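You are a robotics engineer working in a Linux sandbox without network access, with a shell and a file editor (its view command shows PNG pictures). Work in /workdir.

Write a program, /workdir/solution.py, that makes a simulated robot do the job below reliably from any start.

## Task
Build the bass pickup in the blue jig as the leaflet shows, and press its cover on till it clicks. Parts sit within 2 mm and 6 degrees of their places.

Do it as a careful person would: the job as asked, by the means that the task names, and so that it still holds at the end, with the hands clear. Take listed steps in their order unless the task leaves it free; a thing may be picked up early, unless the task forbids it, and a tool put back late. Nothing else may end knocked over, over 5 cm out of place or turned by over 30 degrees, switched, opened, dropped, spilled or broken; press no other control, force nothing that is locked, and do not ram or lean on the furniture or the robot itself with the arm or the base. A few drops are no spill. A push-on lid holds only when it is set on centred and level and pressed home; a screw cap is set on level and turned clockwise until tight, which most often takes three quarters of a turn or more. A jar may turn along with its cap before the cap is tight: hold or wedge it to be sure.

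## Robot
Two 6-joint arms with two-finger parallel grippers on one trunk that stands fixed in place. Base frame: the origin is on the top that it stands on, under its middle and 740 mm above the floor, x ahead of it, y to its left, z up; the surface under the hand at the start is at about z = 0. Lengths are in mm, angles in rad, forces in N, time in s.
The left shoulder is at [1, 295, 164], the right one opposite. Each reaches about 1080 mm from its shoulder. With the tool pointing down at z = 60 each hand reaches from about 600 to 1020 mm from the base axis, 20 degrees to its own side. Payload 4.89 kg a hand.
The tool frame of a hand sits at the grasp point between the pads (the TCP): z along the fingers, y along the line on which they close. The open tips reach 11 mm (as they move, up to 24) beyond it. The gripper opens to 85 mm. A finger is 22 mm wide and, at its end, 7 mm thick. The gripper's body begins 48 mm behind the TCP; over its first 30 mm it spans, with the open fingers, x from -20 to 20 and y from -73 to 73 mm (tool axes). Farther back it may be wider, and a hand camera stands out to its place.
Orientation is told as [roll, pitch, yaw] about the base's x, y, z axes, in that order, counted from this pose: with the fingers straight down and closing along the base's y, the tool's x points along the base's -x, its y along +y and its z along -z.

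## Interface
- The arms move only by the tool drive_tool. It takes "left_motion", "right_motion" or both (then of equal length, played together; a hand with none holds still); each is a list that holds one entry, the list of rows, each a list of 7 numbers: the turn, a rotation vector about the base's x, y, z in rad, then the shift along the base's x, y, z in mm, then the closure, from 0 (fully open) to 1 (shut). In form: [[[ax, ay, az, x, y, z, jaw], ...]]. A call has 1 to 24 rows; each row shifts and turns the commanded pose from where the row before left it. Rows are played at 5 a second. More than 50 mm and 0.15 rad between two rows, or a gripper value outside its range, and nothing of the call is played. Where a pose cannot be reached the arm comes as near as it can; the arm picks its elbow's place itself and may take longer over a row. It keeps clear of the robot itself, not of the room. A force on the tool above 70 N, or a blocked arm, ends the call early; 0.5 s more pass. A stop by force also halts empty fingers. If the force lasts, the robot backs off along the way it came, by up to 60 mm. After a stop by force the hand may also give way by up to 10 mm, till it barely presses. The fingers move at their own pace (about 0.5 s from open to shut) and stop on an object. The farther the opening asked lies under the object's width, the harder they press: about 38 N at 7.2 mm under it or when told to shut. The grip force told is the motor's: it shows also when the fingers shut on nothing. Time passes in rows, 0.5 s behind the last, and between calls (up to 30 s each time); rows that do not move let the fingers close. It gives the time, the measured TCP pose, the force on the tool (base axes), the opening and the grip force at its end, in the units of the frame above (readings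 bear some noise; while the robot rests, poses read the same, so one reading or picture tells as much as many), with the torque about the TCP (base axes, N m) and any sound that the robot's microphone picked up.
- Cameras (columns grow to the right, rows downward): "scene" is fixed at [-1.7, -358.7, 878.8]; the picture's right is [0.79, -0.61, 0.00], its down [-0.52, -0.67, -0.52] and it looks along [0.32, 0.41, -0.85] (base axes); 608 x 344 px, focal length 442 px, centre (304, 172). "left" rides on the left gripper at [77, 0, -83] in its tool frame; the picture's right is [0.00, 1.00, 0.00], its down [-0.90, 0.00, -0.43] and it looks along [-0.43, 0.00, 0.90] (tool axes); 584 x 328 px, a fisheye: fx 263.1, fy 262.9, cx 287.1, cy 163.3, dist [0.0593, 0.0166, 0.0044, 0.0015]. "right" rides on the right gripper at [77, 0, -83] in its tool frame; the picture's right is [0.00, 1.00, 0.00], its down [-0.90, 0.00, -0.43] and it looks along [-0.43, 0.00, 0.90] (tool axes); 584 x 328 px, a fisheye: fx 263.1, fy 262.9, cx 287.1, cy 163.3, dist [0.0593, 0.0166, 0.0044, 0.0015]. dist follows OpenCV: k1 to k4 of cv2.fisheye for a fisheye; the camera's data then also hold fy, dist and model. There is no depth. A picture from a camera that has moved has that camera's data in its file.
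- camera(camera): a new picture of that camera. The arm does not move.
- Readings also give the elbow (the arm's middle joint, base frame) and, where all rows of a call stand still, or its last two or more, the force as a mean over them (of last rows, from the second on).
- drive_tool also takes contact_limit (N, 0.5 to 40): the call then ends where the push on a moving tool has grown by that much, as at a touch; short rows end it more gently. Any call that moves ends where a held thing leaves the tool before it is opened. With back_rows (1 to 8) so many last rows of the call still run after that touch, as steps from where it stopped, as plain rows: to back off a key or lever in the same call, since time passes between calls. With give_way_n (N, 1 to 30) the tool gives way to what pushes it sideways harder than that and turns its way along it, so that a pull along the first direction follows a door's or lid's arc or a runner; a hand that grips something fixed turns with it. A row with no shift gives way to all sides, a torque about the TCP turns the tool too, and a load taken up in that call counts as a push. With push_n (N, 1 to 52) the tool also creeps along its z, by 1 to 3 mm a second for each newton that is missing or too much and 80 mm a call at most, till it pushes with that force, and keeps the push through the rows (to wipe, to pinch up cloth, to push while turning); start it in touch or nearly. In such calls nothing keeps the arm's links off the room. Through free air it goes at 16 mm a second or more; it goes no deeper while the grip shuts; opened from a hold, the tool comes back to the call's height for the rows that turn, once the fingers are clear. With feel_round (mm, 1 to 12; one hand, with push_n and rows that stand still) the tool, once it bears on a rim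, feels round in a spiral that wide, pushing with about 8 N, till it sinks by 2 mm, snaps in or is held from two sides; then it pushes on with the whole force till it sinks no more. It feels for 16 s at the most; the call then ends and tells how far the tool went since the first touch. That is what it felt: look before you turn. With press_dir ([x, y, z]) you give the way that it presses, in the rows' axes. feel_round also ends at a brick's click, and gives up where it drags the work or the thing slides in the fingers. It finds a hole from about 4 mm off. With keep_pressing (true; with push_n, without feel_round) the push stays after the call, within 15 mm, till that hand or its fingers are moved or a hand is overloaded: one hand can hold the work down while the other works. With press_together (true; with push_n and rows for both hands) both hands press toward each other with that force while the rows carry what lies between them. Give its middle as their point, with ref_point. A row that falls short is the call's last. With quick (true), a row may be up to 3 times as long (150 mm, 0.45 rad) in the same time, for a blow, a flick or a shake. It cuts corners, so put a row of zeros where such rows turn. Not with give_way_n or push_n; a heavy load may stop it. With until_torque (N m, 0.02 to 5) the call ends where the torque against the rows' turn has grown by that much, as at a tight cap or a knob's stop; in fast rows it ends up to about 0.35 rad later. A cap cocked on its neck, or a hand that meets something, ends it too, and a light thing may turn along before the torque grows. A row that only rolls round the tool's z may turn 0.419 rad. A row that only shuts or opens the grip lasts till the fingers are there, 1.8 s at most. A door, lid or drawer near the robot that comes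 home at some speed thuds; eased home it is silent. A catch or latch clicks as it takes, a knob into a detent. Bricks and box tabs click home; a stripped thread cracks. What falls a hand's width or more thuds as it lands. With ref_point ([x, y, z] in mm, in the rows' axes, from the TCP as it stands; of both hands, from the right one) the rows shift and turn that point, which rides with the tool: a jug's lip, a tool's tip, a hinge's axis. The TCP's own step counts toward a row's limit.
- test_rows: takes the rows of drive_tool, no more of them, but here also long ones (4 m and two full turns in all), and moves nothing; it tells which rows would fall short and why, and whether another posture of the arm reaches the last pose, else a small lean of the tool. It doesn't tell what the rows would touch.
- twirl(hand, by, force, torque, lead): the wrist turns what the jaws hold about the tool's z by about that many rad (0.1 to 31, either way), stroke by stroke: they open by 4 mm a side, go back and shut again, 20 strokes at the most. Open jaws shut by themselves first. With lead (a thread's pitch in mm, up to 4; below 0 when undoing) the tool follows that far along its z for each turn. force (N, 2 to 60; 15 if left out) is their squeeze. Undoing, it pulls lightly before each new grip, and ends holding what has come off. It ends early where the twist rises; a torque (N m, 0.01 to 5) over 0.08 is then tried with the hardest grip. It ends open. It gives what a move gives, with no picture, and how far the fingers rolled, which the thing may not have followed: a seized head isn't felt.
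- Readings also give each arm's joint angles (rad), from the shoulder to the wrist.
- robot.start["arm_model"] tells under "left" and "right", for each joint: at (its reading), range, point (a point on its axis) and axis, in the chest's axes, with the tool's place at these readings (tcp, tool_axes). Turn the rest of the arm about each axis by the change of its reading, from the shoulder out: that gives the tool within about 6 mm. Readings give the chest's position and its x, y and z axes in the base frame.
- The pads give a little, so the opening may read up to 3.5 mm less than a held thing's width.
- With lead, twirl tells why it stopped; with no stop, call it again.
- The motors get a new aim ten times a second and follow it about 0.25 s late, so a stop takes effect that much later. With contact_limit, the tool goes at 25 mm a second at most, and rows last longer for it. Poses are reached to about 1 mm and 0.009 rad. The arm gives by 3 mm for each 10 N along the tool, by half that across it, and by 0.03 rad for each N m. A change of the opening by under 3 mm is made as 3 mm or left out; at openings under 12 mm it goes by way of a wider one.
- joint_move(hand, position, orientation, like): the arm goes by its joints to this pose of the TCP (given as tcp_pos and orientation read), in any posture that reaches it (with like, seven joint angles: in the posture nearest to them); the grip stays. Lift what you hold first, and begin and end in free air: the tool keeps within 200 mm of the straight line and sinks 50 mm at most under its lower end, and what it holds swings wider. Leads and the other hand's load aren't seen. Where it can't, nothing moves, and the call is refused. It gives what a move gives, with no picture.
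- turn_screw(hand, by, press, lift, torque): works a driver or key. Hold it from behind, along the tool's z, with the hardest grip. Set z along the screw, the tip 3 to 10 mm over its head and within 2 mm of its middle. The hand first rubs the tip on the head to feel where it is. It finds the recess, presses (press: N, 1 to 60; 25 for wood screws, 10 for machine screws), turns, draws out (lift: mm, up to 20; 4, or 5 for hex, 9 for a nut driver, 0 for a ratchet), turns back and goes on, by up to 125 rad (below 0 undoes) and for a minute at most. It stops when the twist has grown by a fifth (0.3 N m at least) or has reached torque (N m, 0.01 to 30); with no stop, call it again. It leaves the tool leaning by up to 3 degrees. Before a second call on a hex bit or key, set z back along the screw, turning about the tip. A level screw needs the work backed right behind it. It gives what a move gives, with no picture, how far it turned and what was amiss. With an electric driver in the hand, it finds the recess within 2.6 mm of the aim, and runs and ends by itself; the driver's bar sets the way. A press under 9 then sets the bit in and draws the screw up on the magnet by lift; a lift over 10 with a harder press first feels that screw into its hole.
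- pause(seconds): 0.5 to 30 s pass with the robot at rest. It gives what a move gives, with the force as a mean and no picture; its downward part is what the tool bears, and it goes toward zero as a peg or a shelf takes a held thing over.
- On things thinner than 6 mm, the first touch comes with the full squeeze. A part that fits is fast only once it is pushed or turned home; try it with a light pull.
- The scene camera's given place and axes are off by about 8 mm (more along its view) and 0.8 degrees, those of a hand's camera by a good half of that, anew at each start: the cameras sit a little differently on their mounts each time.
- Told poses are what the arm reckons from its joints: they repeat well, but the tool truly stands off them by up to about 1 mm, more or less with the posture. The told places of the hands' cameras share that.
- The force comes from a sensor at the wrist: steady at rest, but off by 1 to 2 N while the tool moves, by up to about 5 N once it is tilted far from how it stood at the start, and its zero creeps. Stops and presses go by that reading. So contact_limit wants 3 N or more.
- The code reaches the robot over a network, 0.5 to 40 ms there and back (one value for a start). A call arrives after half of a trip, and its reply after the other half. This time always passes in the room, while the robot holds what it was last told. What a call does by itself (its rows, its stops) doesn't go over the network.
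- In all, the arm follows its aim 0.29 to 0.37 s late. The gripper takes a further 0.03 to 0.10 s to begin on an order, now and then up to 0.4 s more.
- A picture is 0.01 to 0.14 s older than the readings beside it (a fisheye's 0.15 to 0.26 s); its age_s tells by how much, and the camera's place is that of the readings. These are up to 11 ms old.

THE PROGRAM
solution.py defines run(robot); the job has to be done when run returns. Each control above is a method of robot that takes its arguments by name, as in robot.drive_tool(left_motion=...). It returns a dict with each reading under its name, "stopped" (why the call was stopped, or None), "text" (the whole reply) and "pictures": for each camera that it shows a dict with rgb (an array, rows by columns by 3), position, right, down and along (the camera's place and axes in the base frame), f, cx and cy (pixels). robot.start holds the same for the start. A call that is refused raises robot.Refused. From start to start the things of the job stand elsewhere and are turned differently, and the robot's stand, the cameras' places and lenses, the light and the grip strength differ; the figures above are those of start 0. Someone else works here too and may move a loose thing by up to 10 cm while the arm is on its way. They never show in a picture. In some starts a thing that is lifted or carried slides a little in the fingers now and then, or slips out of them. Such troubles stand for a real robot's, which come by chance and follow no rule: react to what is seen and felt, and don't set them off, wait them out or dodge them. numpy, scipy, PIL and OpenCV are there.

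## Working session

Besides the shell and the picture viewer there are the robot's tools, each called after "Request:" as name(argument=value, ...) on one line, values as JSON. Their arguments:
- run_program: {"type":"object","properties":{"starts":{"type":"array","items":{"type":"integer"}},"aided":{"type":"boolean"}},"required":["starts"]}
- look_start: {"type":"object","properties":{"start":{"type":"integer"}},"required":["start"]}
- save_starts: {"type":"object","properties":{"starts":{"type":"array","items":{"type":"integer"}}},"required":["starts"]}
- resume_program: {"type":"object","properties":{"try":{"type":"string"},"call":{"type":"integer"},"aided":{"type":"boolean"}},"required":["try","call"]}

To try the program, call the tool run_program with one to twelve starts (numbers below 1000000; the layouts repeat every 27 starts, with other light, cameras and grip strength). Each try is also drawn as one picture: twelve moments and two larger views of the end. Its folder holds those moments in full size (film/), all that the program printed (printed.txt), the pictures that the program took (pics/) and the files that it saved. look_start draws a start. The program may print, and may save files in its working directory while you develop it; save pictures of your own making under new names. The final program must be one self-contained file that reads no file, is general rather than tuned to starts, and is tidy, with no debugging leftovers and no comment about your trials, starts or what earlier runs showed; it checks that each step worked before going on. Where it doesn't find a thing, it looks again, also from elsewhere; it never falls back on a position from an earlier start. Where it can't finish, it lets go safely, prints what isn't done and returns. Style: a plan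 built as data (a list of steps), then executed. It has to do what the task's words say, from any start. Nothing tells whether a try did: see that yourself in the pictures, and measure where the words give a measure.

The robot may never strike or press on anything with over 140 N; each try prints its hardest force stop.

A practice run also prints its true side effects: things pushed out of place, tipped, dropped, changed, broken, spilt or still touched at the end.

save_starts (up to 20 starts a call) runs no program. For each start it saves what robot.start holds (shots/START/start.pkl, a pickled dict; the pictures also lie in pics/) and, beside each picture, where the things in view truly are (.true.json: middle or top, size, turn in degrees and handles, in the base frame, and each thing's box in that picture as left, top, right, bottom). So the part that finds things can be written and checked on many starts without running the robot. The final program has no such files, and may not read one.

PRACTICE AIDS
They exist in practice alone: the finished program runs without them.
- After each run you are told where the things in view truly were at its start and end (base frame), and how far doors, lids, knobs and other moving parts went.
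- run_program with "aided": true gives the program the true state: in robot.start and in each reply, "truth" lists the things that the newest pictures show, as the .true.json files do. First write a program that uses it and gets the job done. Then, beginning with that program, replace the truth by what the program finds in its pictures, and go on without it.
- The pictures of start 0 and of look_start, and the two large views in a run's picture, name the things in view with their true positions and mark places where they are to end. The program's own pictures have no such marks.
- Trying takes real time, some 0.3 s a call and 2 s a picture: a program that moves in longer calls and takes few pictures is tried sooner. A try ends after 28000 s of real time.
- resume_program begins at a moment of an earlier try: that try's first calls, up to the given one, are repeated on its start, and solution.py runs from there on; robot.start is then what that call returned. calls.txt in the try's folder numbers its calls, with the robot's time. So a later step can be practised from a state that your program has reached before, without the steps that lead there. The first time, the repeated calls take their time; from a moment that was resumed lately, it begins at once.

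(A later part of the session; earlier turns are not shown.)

```bash
cd /workdir; cut -c1-170 runs/021_start114/log.txt | tail -n +12
```

```text
 DROP at row 7
   #119 r n10 d [  22.08 -236.1    15.88]  -> [247.3 144.3  97.5] [   2   -7 2956] F [0.5 0.7 0.4] w 16.0 it left the tool (practice) 
!! far spacer: the spacer slipped out of the fingers
   #120 r n3 d [ 0.  0. 25.]  -> [247.5 144.3 122.7] [   2   -7 2956] F [-0.1  0.3 -0.2] w 16.0  
   #121 r n3 d [ 0.14 -0.33  0.  ]  -> [247.5 144.3 122.8] [  -2    2 2957] F [0.1 0.2 0. ] w 10.1  
   #122 r n12 d [  0.    -0.1  -51.66] co=5 -> [247.8 144.2  70.8] [  -2    2 2957] F [ 0.2 -0.1 -0.1] w 10.1  
   #123 r n11 d [  0.     0.   -13.95] co=10 -> [248.1 144.3  56.7] [  -2    2 2957] F [-0.2  0.   0.1] w 10.1  
   #124 r n3 d [ 0.  0. 26.]  -> [247.9 144.1  82.6] [  -2    2 2957] F [ 0.3 -0.3 -0.6] w 10.1  
 tamp False [-4.27]
   #126 r n24 d [23.22  0.07 36.85]  -> [270.8 143.6 119.3] [ -2 253   0] F [0.6 0.3 1. ] w 85.3  
   #127 r n1 d [0. 0. 0.]  -> [270.7 143.6 119.4] [ -2 253   2] F [0.5 0.3 1.2] w 85.3  
   #130 r n14 d [-3.79 89.13  0.08]  -> [267.3 232.6 119.9] [   4  253 1571] F [ 0.3 -0.1  0. ] w 85.3  
   #133 r n24 d [  -0.09 -177.72   -0.08]  -> [267.1  55.6 119.8] [    5   257 -1569] F [-0.1 -0.2 -0.5] w 85.3  
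   #134 r n1 d [0. 0. 0.]  -> [267.1  55.6 119.7] [    5   257 -1567] F [-0.3  0.1 -0.7] w 85.3  
 seek spacer missing 0  [234.82 224.8   -0.31  -0.05  -0.07 169.65] 0.93
 search spacer [247.08 144.2   70.91] missing 0 [array([234.82, 224.8 ,  -0.31,  -0.05,  -0.07, 169.65])]
 grasp right at [234.82 224.8   -0.31  -0.05  -0.07 169.65] NONE
   test: right hand would fall short: row 2, 3, 4 (row 2: the arm would meet the other arm; short by 104.0 mm and 0.087 rad; no clear posture reaches the last pose from h
   test: right hand would fall short: row 4, 5, 6, 7 (row 4: the arm would meet the other arm; short by 8.0 mm and 0.087 rad; no clear posture reaches the last pose from 
   test: right hand would fall short: row 2, 3, 4 (row 2: the arm would meet the other arm; short by 96.0 mm and 0.07 rad; no clear posture reaches the last pose from her
   test: right hand would fall short: row 4, 5, 6, 7 (row 4: the arm would meet the other arm; short by 12.0 mm and 0.122 rad; no clear posture reaches the last pose from
 grasp right at [181.49 379.13  14.68   0.31  -0.03  91.24] NONE
 review spacer missing 0 poles missing 0
 grasp right at [234.82 224.8   -0.31  -0.05  -0.07 169.65] NONE
   test: right hand would fall short: row 2, 3, 4 (row 2: the arm would meet the other arm; short by 104.0 mm and 0.087 rad; no clear posture reaches the last pose from h
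   test: right hand would fall short: row 4, 5, 6, 7 (row 4: the arm would meet the other arm; short by 8.0 mm and 0.087 rad; no clear posture reaches the last pose from 
   test: right hand would fall short: row 2, 3, 4 (row 2: the arm would meet the other arm; short by 96.0 mm and 0.07 rad; no clear posture reaches the last pose from her
   test: right hand would fall short: row 4, 5, 6, 7 (row 4: the arm would meet the other arm; short by 12.0 mm and 0.122 rad; no clear posture reaches the last pose from
 grasp right at [181.49 379.13  14.68   0.31  -0.03  91.24] NONE
   test: right hand would fall short: row 5, 6, 7, 8, 9, 10 (row 5: the arm would meet the other arm; short by 9.0 mm and 0.122 rad; another posture of the arm reaches th
   test: right hand would fall short: row 2, 3, 4, 5 (row 2: the arm would meet the other arm; short by 18.0 mm and 0.087 rad; no clear posture reaches the last pose from
   test: right hand would fall short: row 5, 6, 7, 8, 9, 10 (row 5: the arm would meet the other arm; short by 3.0 mm and 0.035 rad; another posture of the arm reaches th
   test: right hand would fall short: row 3, 4, 5, 6 (row 3: the arm would meet the other arm; short by 130.0 mm and 0.087 rad; no clear posture reaches the last pose fro
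   test: right hand would fall short: row 2, 3, 4, 5 (row 2: the arm would meet the other arm; short by 13.0 mm and 0.07 rad; no clear posture reaches the last pose from 
   test: right hand would fall short: row 6, 7, 8, 9 (row 6: the arm would meet the other arm; short by 52.0 mm and 0.489 rad; no clear posture reaches the last pose from
   test: right hand would fall short: row 5, 6, 7, 8, 9, 10 (row 5: the arm would meet the other arm; short by 14.0 mm and 0.175 rad; no clear posture reaches the last po
   test: right hand would fall short: row 3, 4, 5, 6 (row 3: the arm would meet the other arm; short by 139.0 mm and 0.105 rad; no clear posture reaches the last pose fro
   test: right hand would fall short: row 2, 3, 4, 5 (row 2: the arm would meet the other arm; short by 24.0 mm and 0.105 rad; no clear posture reaches the last pose from
   test: right hand would fall short: row 6, 7, 8, 9 (row 6: the arm would meet the other arm; short by 60.0 mm and 0.576 rad; no clear posture reaches the last pose from
   test: right hand would fall short: row 6, 7, 8, 9, 10 (row 6: the arm would meet the other arm; short by 39.0 mm and 0.541 rad; another posture of the arm reaches the 
   test: right hand would fall short: row 3, 4, 5, 6 (row 3: the arm would meet the other arm; short by 128.0 mm and 0.105 rad; no clear posture reaches the last pose fro
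   test: right hand would fall short: row 2, 3, 4, 5 (row 2: the arm would meet the other arm; short by 8.0 mm and 0.035 rad; no clear posture reaches the last pose from 
   test: right hand would fall short: row 6, 7, 8, 9 (row 6: the arm would meet the other arm; short by 48.0 mm and 0.454 rad; no clear posture reaches the last pose from
   test: right hand would fall short: row 5, 6, 7, 8, 9, 10 (row 5: the arm would meet the other arm; short by 17.0 mm and 0.227 rad; no clear posture reaches the last po
   test: right hand would fall short: row 3, 4, 5, 6 (row 3: the arm would meet the other arm; short by 142.0 mm and 0.105 rad; no clear posture reaches the last pose fro
   test: right hand would fall short: row 2, 3, 4, 5 (row 2: the arm would meet the other arm; short by 26.0 mm and 0.122 rad; no clear posture reaches the last pose from
   test: right hand would fall short: row 6, 7, 8, 9 (row 6: the arm would meet the other arm; short by 63.0 mm and 0.593 rad; no clear posture reaches the last pose from
   test: right hand would fall short: row 5, 6, 7, 8, 9, 10 (row 5: the arm would meet the other arm; short by 9.0 mm and 0.122 rad; no clear posture reaches the last pos
   test: right hand would fall short: row 2, 3, 4, 5 (row 2: the arm would meet the other arm; short by 18.0 mm and 0.087 rad; no clear posture reaches the last pose from
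   test: right hand would fall short: row 5, 6, 7, 8, 9, 10 (row 5: the arm would meet the other arm; short by 3.0 mm and 0.035 rad; no clear posture reaches the last pos
   test: right hand would fall short: row 3, 4, 5, 6 (row 3: the arm would meet the other arm; short by 130.0 mm and 0.087 rad; no clear posture reaches the last pose fro
   test: right hand would fall short: row 2, 3, 4, 5 (row 2: the arm would meet the other arm; short by 13.0 mm and 0.07 rad; no clear posture reaches the last pose from 
   test: right hand would fall short: row 6, 7, 8, 9 (row 6: the arm would meet the other arm; short by 52.0 mm and 0.489 rad; no clear posture reaches the last pose from
   test: right hand would fall short: row 5, 6, 7, 8, 9, 10 (row 5: the arm would meet the other arm; short by 14.0 mm and 0.175 rad; no clear posture reaches the last po
   test: right hand would fall short: row 3, 4, 5, 6 (row 3: the arm would meet the other arm; short by 139.0 mm and 0.105 rad; no clear posture reaches the last pose fro
   test: right hand would fall short: row 2, 3, 4, 5 (row 2: the arm would meet the other arm; short by 24.0 mm and 0.105 rad; no clear posture reaches the last pose from
   test: right hand would fall short: row 6, 7, 8, 9 (row 6: the arm would meet the other arm; short by 60.0 mm and 0.576 rad; no clear posture reaches the last pose from
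   test: right hand would fall short: row 6, 7, 8, 9, 10 (row 6: the arm would meet the other arm; short by 39.0 mm and 0.541 rad; another posture of the arm reaches the 
   test: right hand would fall short: row 3, 4, 5, 6 (row 3: the arm would meet the other arm; short by 128.0 mm and 0.105 rad; no clear posture reaches the last pose fro
   test: right hand would fall short: row 2, 3, 4, 5 (row 2: the arm would meet the other arm; short by 8.0 mm and 0.035 rad; no clear posture reaches the last pose from 
   test: right hand would fall short: row 6, 7, 8, 9 (row 6: the arm would meet the other arm; short by 48.0 mm and 0.454 rad; no clear posture reaches the last pose from
   test: right hand would fall short: row 5, 6, 7, 8, 9, 10 (row 5: the arm would meet the other arm; short by 17.0 mm and 0.227 rad; no clear posture reaches the last po
   test: right hand would fall short: row 3, 4, 5, 6 (row 3: the arm would meet the other arm; short by 142.0 mm and 0.105 rad; no clear posture reaches the last pose fro
   test: right hand would fall short: row 2, 3, 4, 5 (row 2: the arm would meet the other arm; short by 26.0 mm and 0.122 rad; no clear posture reaches the last pose from
   test: right hand would fall short: row 6, 7, 8, 9 (row 6: the arm would meet the other arm; short by 63.0 mm and 0.593 rad; no clear posture reaches the last pose from
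   test: right hand would fall short: row 5, 6, 7, 8, 9, 10 (row 5: the arm would meet the other arm; short by 9.0 mm and 0.122 rad; no clear posture reaches the last pos
   test: right hand would fall short: row 2, 3, 4, 5 (row 2: the arm would meet the other arm; short by 18.0 mm and 0.087 rad; no clear posture reaches the last pose from
   test: right hand would fall short: row 5, 6, 7, 8, 9, 10 (row 5: the arm would meet the other arm; short by 3.0 mm and 0.035 rad; no clear posture reaches the last pos
   test: right hand would fall short: row 3, 4, 5, 6 (row 3: the arm would meet the other arm; short by 130.0 mm and 0.087 rad; no clear posture reaches the last pose fro
   test: right hand would fall short: row 2, 3, 4, 5 (row 2: the arm would meet the other arm; short by 13.0 mm and 0.07 rad; no clear posture reaches the last pose from 
   test: right hand would fall short: row 6, 7, 8, 9 (row 6: the arm would meet the other arm; short by 52.0 mm and 0.489 rad; no clear posture reaches the last pose from
   test: right hand would fall short: row 5, 6, 7, 8, 9, 10 (row 5: the arm would meet the other arm; short by 14.0 mm and 0.175 rad; no clear posture reaches the last po
   test: right hand would fall short: row 3, 4, 5, 6 (row 3: the arm would meet the other arm; short by 139.0 mm and 0.105 rad; no clear posture reaches the last pose fro
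   test: right hand would fall short: row 2, 3, 4, 5 (row 2: the arm would meet the other arm; short by 24.0 mm and 0.105 rad; no clear posture reaches the last pose from
   test: right hand would fall short: row 6, 7, 8, 9 (row 6: the arm would meet the other arm; short by 60.0 mm and 0.576 rad; no clear posture reaches the last pose from
   test: right hand would fall short: row 6, 7, 8, 9, 10 (row 6: the arm would meet the other arm; short by 39.0 mm and 0.541 rad; no clear posture reaches the last pose 
   test: right hand would fall short: row 3, 4, 5, 6 (row 3: the arm would meet the other arm; short by 128.0 mm and 0.105 rad; no clear posture reaches the last pose fro
   test: right hand would fall short: row 2, 3, 4, 5 (row 2: the arm would meet the other arm; short by 8.0 mm and 0.035 rad; no clear posture reaches the last pose from 
   test: right hand would fall short: row 6, 7, 8, 9 (row 6: the arm would meet the other arm; short by 48.0 mm and 0.454 rad; no clear posture reaches the last pose from
   test: right hand would fall short: row 5, 6, 7, 8, 9, 10 (row 5: the arm would meet the other arm; short by 17.0 mm and 0.227 rad; no clear posture reaches the last po
   test: right hand would fall short: row 3, 4, 5, 6 (row 3: the arm would meet the other arm; short by 142.0 mm and 0.105 rad; no clear posture reaches the last pose fro
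   test: right hand would fall short: row 2, 3, 4, 5 (row 2: the arm would meet the other arm; short by 26.0 mm and 0.122 rad; no clear posture reaches the last pose from
   test: right hand would fall short: row 6, 7, 8, 9 (row 6: the arm would meet the other arm; short by 63.0 mm and 0.593 rad; no clear posture reaches the last pose from
   test: right hand would fall short: row 5, 6, 7, 8, 9, 10 (row 5: the arm would meet the other arm; short by 9.0 mm and 0.122 rad; no clear posture reaches the last pos
   test: right hand would fall short: row 2, 3, 4, 5 (row 2: the arm would meet the other arm; short by 18.0 mm and 0.087 rad; no clear posture reaches the last pose from
   test: right hand would fall short: row 5, 6, 7, 8, 9, 10 (row 5: the arm would meet the other arm; short by 3.0 mm and 0.035 rad; no clear posture reaches the last pos
   test: right hand would fall short: row 3, 4, 5, 6 (row 3: the arm would meet the other arm; short by 130.0 mm and 0.087 rad; no clear posture reaches the last pose fro
   test: right hand would fall short: row 2, 3, 4, 5 (row 2: the arm would meet the other arm; short by 13.0 mm and 0.07 rad; no clear posture reaches the last pose from 
   test: right hand would fall short: row 6, 7, 8, 9 (row 6: the arm would meet the other arm; short by 52.0 mm and 0.489 rad; no clear posture reaches the last pose from
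   test: right hand would fall short: row 5, 6, 7, 8, 9, 10 (row 5: the arm would meet the other arm; short by 14.0 mm and 0.175 rad; no clear posture reaches the last po
   test: right hand would fall short: row 2, 3, 4, 5 (row 2: the arm would meet the other arm; short by 24.0 mm and 0.105 rad; no clear posture reaches the last pose from
   test: right hand would fall short: row 6, 7, 8, 9, 10 (row 6: the arm would meet the other arm; short by 39.0 mm and 0.541 rad; no clear posture reaches the last pose 
   test: right hand would fall short: row 3, 4, 5, 6 (row 3: the arm would meet the other arm; short by 128.0 mm and 0.105 rad; no clear posture reaches the last pose fro
   test: right hand would fall short: row 2, 3, 4, 5 (row 2: the arm would meet the other arm; short by 8.0 mm and 0.035 rad; no clear posture reaches the last pose from 
   test: right hand would fall short: row 6, 7, 8, 9 (row 6: the arm would meet the other arm; short by 48.0 mm and 0.454 rad; no clear posture reaches the last pose from
   test: right hand would fall short: row 5, 6, 7, 8, 9, 10 (row 5: the arm would meet the other arm; short by 17.0 mm and 0.227 rad; no clear posture reaches the last po
   test: right hand would fall short: row 2, 3, 4, 5 (row 2: the arm would meet the other arm; short by 26.0 mm and 0.122 rad; no clear posture reaches the last pose from
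   test: right hand would fall short: row 5, 6, 7, 8, 9, 10 (row 5: the arm would meet the other arm; short by 9.0 mm and 0.122 rad; no clear posture reaches the last pos
   test: right hand would fall short: row 2, 3, 4, 5 (row 2: the arm would meet the other arm; short by 18.0 mm and 0.087 rad; no clear posture reaches the last pose from
< truncated lines 101-155 >
...e arm would meet the other arm; short by 17.0 mm and 0.227 rad; no clear posture reaches the last po
   test: right hand would fall short: row 3, 4, 5, 6 (row 3: the arm would meet the other arm; short by 142.0 mm and 0.105 rad; no clear posture reaches the last pose fro
   test: right hand would fall short: row 2, 3, 4, 5 (row 2: the arm would meet the other arm; short by 26.0 mm and 0.122 rad; no clear posture reaches the last pose from
   test: right hand would fall short: row 6, 7, 8, 9 (row 6: the arm would meet the other arm; short by 63.0 mm and 0.593 rad; no clear posture reaches the last pose from
   test: right hand would fall short: row 5, 6, 7, 8, 9, 10 (row 5: the arm would meet the other arm; short by 9.0 mm and 0.122 rad; no clear posture reaches the last pos
   test: right hand would fall short: row 2, 3, 4, 5 (row 2: the arm would meet the other arm; short by 18.0 mm and 0.087 rad; no clear posture reaches the last pose from
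   test: right hand would fall short: row 5, 6, 7, 8, 9, 10 (row 5: the arm would meet the other arm; short by 3.0 mm and 0.035 rad; no clear posture reaches the last pos
   test: right hand would fall short: row 2, 3, 4, 5 (row 2: the arm would meet the other arm; short by 13.0 mm and 0.07 rad; no clear posture reaches the last pose from 
   test: right hand would fall short: row 5, 6, 7, 8, 9, 10 (row 5: the arm would meet the other arm; short by 14.0 mm and 0.175 rad; no clear posture reaches the last po
   test: right hand would fall short: row 2, 3, 4, 5 (row 2: the arm would meet the other arm; short by 24.0 mm and 0.105 rad; no clear posture reaches the last pose from
   test: right hand would fall short: row 6, 7, 8, 9, 10 (row 6: the arm would meet the other arm; short by 39.0 mm and 0.541 rad; no clear posture reaches the last pose 
   test: right hand would fall short: row 2, 3, 4, 5 (row 2: the arm would meet the other arm; short by 8.0 mm and 0.035 rad; no clear posture reaches the last pose from 
   test: right hand would fall short: row 5, 6, 7, 8, 9, 10 (row 5: the arm would meet the other arm; short by 17.0 mm and 0.227 rad; no clear posture reaches the last po
   test: right hand would fall short: row 2, 3, 4, 5 (row 2: the arm would meet the other arm; short by 26.0 mm and 0.122 rad; no clear posture reaches the last pose from
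   test: right hand would fall short: row 5, 6, 7, 8, 9, 10 (row 5: the arm would meet the other arm; short by 9.0 mm and 0.122 rad; no clear posture reaches the last pos
   test: right hand would fall short: row 2, 3, 4, 5 (row 2: the arm would meet the other arm; short by 18.0 mm and 0.087 rad; no clear posture reaches the last pose from
   test: right hand would fall short: row 5, 6, 7, 8, 9, 10 (row 5: the arm would meet the other arm; short by 3.0 mm and 0.035 rad; no clear posture reaches the last pos
   test: right hand would fall short: row 2, 3, 4, 5 (row 2: the arm would meet the other arm; short by 13.0 mm and 0.07 rad; no clear posture reaches the last pose from 
   test: right hand would fall short: row 5, 6, 7, 8, 9, 10 (row 5: the arm would meet the other arm; short by 14.0 mm and 0.175 rad; no clear posture reaches the last po
   test: right hand would fall short: row 2, 3, 4, 5 (row 2: the arm would meet the other arm; short by 24.0 mm and 0.105 rad; no clear posture reaches the last pose from
   test: right hand would fall short: row 6, 7, 8, 9, 10 (row 6: the arm would meet the other arm; short by 39.0 mm and 0.541 rad; no clear posture reaches the last pose 
   test: right hand would fall short: row 3, 4, 5, 6 (row 3: the arm would meet the other arm; short by 128.0 mm and 0.105 rad; no clear posture reaches the last pose fro
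   test: right hand would fall short: row 2, 3, 4, 5 (row 2: the arm would meet the other arm; short by 8.0 mm and 0.035 rad; no clear posture reaches the last pose from 
   test: right hand would fall short: row 6, 7, 8, 9 (row 6: the arm would meet the other arm; short by 48.0 mm and 0.454 rad; no clear posture reaches the last pose from
   test: right hand would fall short: row 5, 6, 7, 8, 9, 10 (row 5: the arm would meet the other arm; short by 17.0 mm and 0.227 rad; no clear posture reaches the last po
   test: right hand would fall short: row 2, 3, 4, 5 (row 2: the arm would meet the other arm; short by 26.0 mm and 0.122 rad; no clear posture reaches the last pose from
   test: right hand would fall short: row 5, 6, 7, 8, 9, 10 (row 5: the arm would meet the other arm; short by 9.0 mm and 0.122 rad; no clear posture reaches the last pos
   test: right hand would fall short: row 2, 3, 4, 5 (row 2: the arm would meet the other arm; short by 18.0 mm and 0.087 rad; no clear posture reaches the last pose from
   test: right hand would fall short: row 5, 6, 7, 8, 9, 10 (row 5: the arm would meet the other arm; short by 3.0 mm and 0.035 rad; no clear posture reaches the last pos
   test: right hand would fall short: row 3, 4, 5, 6 (row 3: the arm would meet the other arm; short by 130.0 mm and 0.087 rad; no clear posture reaches the last pose fro
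   test: right hand would fall short: row 2, 3, 4, 5 (row 2: the arm would meet the other arm; short by 13.0 mm and 0.07 rad; no clear posture reaches the last pose from 
   test: right hand would fall short: row 6, 7, 8, 9 (row 6: the arm would meet the other arm; short by 52.0 mm and 0.489 rad; no clear posture reaches the last pose from
   test: right hand would fall short: row 5, 6, 7, 8, 9, 10 (row 5: the arm would meet the other arm; short by 14.0 mm and 0.175 rad; no clear posture reaches the last po
   test: right hand would fall short: row 3, 4, 5, 6 (row 3: the arm would meet the other arm; short by 139.0 mm and 0.105 rad; no clear posture reaches the last pose fro
   test: right hand would fall short: row 2, 3, 4, 5 (row 2: the arm would meet the other arm; short by 24.0 mm and 0.105 rad; no clear posture reaches the last pose from
   test: right hand would fall short: row 6, 7, 8, 9 (row 6: the arm would meet the other arm; short by 60.0 mm and 0.576 rad; no clear posture reaches the last pose from
   test: right hand would fall short: row 6, 7, 8, 9, 10 (row 6: the arm would meet the other arm; short by 39.0 mm and 0.541 rad; no clear posture reaches the last pose 
   test: right hand would fall short: row 3, 4, 5, 6 (row 3: the arm would meet the other arm; short by 128.0 mm and 0.105 rad; no clear posture reaches the last pose fro
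   test: right hand would fall short: row 2, 3, 4, 5 (row 2: the arm would meet the other arm; short by 8.0 mm and 0.035 rad; no clear posture reaches the last pose from 
   test: right hand would fall short: row 6, 7, 8, 9 (row 6: the arm would meet the other arm; short by 48.0 mm and 0.454 rad; no clear posture reaches the last pose from
   test: right hand would fall short: row 5, 6, 7, 8, 9, 10 (row 5: the arm would meet the other arm; short by 17.0 mm and 0.227 rad; no clear posture reaches the last po
   test: right hand would fall short: row 2, 3, 4, 5 (row 2: the arm would meet the other arm; short by 26.0 mm and 0.122 rad; no clear posture reaches the last pose from
   test: right hand would fall short: row 5, 6, 7, 8, 9, 10 (row 5: the arm would meet the other arm; short by 9.0 mm and 0.122 rad; no clear posture reaches the last pos
   test: right hand would fall short: row 2, 3, 4, 5 (row 2: the arm would meet the other arm; short by 18.0 mm and 0.087 rad; no clear posture reaches the last pose from
   test: right hand would fall short: row 5, 6, 7, 8, 9, 10 (row 5: the arm would meet the other arm; short by 3.0 mm and 0.035 rad; another posture of the arm reaches th
   test: right hand would fall short: row 3, 4, 5, 6 (row 3: the arm would meet the other arm; short by 130.0 mm and 0.087 rad; no clear posture reaches the last pose fro
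   test: right hand would fall short: row 2, 3, 4, 5 (row 2: the arm would meet the other arm; short by 13.0 mm and 0.07 rad; no clear posture reaches the last pose from 
   test: right hand would fall short: row 6, 7, 8, 9 (row 6: the arm would meet the other arm; short by 52.0 mm and 0.489 rad; no clear posture reaches the last pose from
   test: right hand would fall short: row 5, 6, 7, 8, 9, 10 (row 5: the arm would meet the other arm; short by 14.0 mm and 0.175 rad; no clear posture reaches the last po
   test: right hand would fall short: row 3, 4, 5, 6 (row 3: the arm would meet the other arm; short by 139.0 mm and 0.105 rad; no clear posture reaches the last pose fro
   test: right hand would fall short: row 2, 3, 4, 5 (row 2: the arm would meet the other arm; short by 24.0 mm and 0.105 rad; no clear posture reaches the last pose from
   test: right hand would fall short: row 6, 7, 8, 9 (row 6: the arm would meet the other arm; short by 60.0 mm and 0.576 rad; no clear posture reaches the last pose from
   test: right hand would fall short: row 6, 7, 8, 9, 10 (row 6: the arm would meet the other arm; short by 39.0 mm and 0.541 rad; another posture of the arm reaches the 
   test: right hand would fall short: row 3, 4, 5, 6 (row 3: the arm would meet the other arm; short by 128.0 mm and 0.105 rad; no clear posture reaches the last pose fro
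   test: right hand would fall short: row 2, 3, 4, 5 (row 2: the arm would meet the other arm; short by 8.0 mm and 0.035 rad; no clear posture reaches the last pose from 
   test: right hand would fall short: row 6, 7, 8, 9 (row 6: the arm would meet the other arm; short by 48.0 mm and 0.454 rad; no clear posture reaches the last pose from
   test: right hand would fall short: row 5, 6, 7, 8, 9, 10 (row 5: the arm would meet the other arm; short by 17.0 mm and 0.227 rad; no clear posture reaches the last po
   test: right hand would fall short: row 3, 4, 5, 6 (row 3: the arm would meet the other arm; short by 142.0 mm and 0.105 rad; no clear posture reaches the last pose fro
   test: right hand would fall short: row 2, 3, 4, 5 (row 2: the arm would meet the other arm; short by 26.0 mm and 0.122 rad; no clear posture reaches the last pose from
   test: right hand would fall short: row 6, 7, 8, 9 (row 6: the arm would meet the other arm; short by 63.0 mm and 0.593 rad; no clear posture reaches the last pose from
   #329 r n6 d [-32.27 169.43 -59.06]  -> [234.2 225.2  59.9] [    4     0 -1752] F [ 0.7 -0.3  0. ] w 0.0  
   #330 r n6 d [  0.   0. -22.] co=4.0 -> [234.6 225.4  38.5] [    4     2 -1752] F [ 0.3 -0.1  0.1] w 0.0  
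   #331 r n13 d [  0.   0. -12.] co=5 -> [234.6 225.4  30.1] [    4     0 -1752] F [0.  0.1 1.3] w 0.0 STOP 
   #332 r n1 d [ 0.   0.  -1.8]  -> [234.6 225.3  30.1] [    4     0 -1752] F [-0.3 -1.   4.9] w 0.0  
   #333 r n8 d [ 0.41 25.    0.  ] co=15 -> [235.8 249.9  30.1] [    4     0 -1754] F [ 0.1 -1.7  5.7] w 0.0  
   #334 r n6 d [ 0.  0. 40.]  -> [235.  250.5  68.4] [    4     2 -1754] F [-0.3 -0.2 -0.1] w 0.0  
   #336 r n17 d [24.15 -0.42 29.31]  -> [258.7 250.8  97.9] [ -2 251   2] F [0.7 0.1 0.3] w 85.3  
   #339 r n14 d [-3.74 88.66 -0.08]  -> [255.8 339.2  98.2] [   4  250 1566] F [ 0.6 -0.2  0.5] w 85.3  
   #342 r n24 d [  -0.2  -178.04   -0.17]  -> [255.4 162.1  98.6] [   -2   251 -1574] F [ 0.   0.2 -0.6] w 85.3  
   #343 r n1 d [0. 0. 0.]  -> [255.4 162.1  98.6] [   -1   251 -1572] F [ 0.1  0.1 -0.8] w 85.3  
 seek spacer missing 0  [236.12 249.93  -0.79   0.22  -0.23 169.62] 0.92
 search spacer [235.23 249.79  -0.31] missing 0 [array([236.12, 249.93,  -0.79,   0.22,  -0.23, 169.62])]
 drag from [234.82 224.8   -0.31  -0.05  -0.07 169.65] by [ 0.41 25.    0.  ]
   test: right hand would fall short: row 4, 5 (row 4: the arm would meet the other arm; short by 46.0 mm and 0.035 rad; no clear posture reaches the last pose from here;
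   #347 r n24 d [-12.92  60.98 -18.86]  -> [243.3 222.2  79.3] [   7   77 1541] F [ 0.5 -0.2  0. ] w 35.9  
   #348 r n13 d [-5.92 27.95 -8.64]  -> [237.7 249.7  70.2] [   2   -7 2962] F [ 0.2 -0.1 -0.2] w 35.9  
 grasp right at [236.12 249.93  -0.79   0.22  -0.23 169.62] cost 2.9 [236.24 250.01  25.43   0.22  -0.23 169.62] 24.0 36.0 True
 confirm #349 spacer True [236.09 249.97  -0.73   0.21  -0.27 169.53] 0.92
   #350 r n1 d [ -0.45   0.19 -19.87]  -> [238.  249.8  50.8] [   2   -7 2962] F [0.  0.4 0.1] w 35.9  
   #351 r n5 d [ -0.58   0.07 -18.09] co=5 -> [237.3 249.6  32.2] [   2   -7 2962] F [-0.3 -0.7 -0.4] w 35.9  
   #352 r n6 d [-0.34  0.15 -6.91] co=4.0 -> [237.2 249.7  25.7] [  10   -4 2962] F [ 0.6 -0.2  0.5] w 35.9  
   #353 r n1 d [0. 0. 0.]  -> [237.2 249.7  25.7] [  10   -4 2962] F [ 0.6 -0.3  0.4] w 23.9  
   #354 r n3 d [0. 0. 8.]  -> [237.  250.5  33.3] [  10   -4 2962] F [-0.6 -0.5 -0.8] w 23.9  
   #355 r n3 d [ 0.  0. 32.]  -> [236.9 249.9  66. ] [  10   -4 2962] F [ 0.   0.1 -0.7] w 23.9  
   #357 r n7 d [  11.67 -106.16   31.55]  -> [248.2 143.6  96.9] [   0    4 2955] F [ 0.7  0.1 -0.7] w 23.9  
 sight #358 grip [  1.02   0.09 -26.33  -0.02  -0.1   -0.05] ag 0.93 jig [249.84 156.56   0.13  -0.    -0.01 169.35] 0.95 off seat [ 0.28  0.44 40.71  0.02 -0.01 -0.22]
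   #359 r n1 d [-0.24  0.17 -7.75]  -> [248.1 143.8  89.6] [  -2    2 2955] F [ 0.5 -0.5  0. ] w 23.9  
   #360 r n4 d [ 0.02  0.05 -8.07] co=6 -> [248.  143.7  81.9] [  -2    2 2955] F [ 0.1 -0.1  0.3] w 23.9  
 sight #361 grip [  1.03   0.09 -26.33  -0.02  -0.09  -0.04] ag 0.96 jig [249.86 156.61  -0.     0.    -0.   169.39] 0.93 off seat [ 0.42  0.23 25.38  0.02 -0.04 -0.24]
   #362 r n3 d [ 0.01  0.03 -2.29] co=10 -> [248.1 143.8  79.3] [  -2    2 2955] F [-0.2  0.1 -0.4] w 23.9  
   #363 r n5 d [ 0.01  0.03 -1.52] co=4.0 -> [248.2 144.   77.5] [   0    2 2964] F [-0.2  0.4 -0.3] w 23.9  
   #364 r n13 d [-0.02 -0.03 -4.43] co=5 -> [248.1 143.8  73.3] [   0    2 2964] F [ 0.1  0.  -0.1] w 23.9  
   #365 r n19 d [  0.     0.   -17.72] co=5 -> [248.4 144.2  56.3] [   0   -3 2963] F [ 0.2 -0.8  3.2] w 23.9  
 insert True (0, 0) err [-0.21 -0.33 -0.23] [-0.02 -0.26  0.24] lowest 0.0
   #366 r n1 d [0.   0.   0.67]  -> [248.4 144.2  56.3] [   0   -2 2963] F [ 0.3 -0.8  2.9] w 23.9  
   #367 r n2 d [0. 0. 0.]  -> [248.3 144.2  55.3] [   0   -2 2955] F [0.3 0.  0. ] w 31.9  
   #368 r n3 d [-0.01  0.   12.  ]  -> [248.1 144.1  67.4] [   0   -2 2955] F [ 0.4 -0.4 -0.4] w 31.9  
   #369 r n1 d [ 0.  0. 18.]  -> [248.2 143.9  85.8] [   0   -2 2955] F [ 0.3  0.  -0.5] w 31.9  
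   #370 r n3 d [-1.02  0.01  0.  ]  -> [247.2 143.9  85.8] [   0   -2 2955] F [ 0.2 -0.3 -0.8] w 10.1  
   #371 r n4 d [ -0.02   0.03 -14.69] co=5 -> [247.4 144.   71.2] [   0   -2 2955] F [ 0.4 -0.3  0.2] w 10.1  
   #372 r n11 d [  0.     0.   -14.03] co=10 -> [247.7 144.4  60.8] [   0   -2 2955] F [-1.3 -2.4  9.4] w 10.1  
   #373 r n3 d [ 0.  0. 26.]  -> [247.4 144.   82.6] [   0   -2 2955] F [ 0.3 -0.1 -0.2] w 10.1  
 tamp True [-0.3]
   #374 r n3 d [ 0.  0. 20.]  -> [247.3 144.  103. ] [  -2   -2 2962] F [ 0.4 -0.7 -0.6] w 85.3  
 seat #375 True [ 0.16 -0.05  0.   -0.   -0.    0.15] 0.77
END calls 375 cpu 19 MB 196
```

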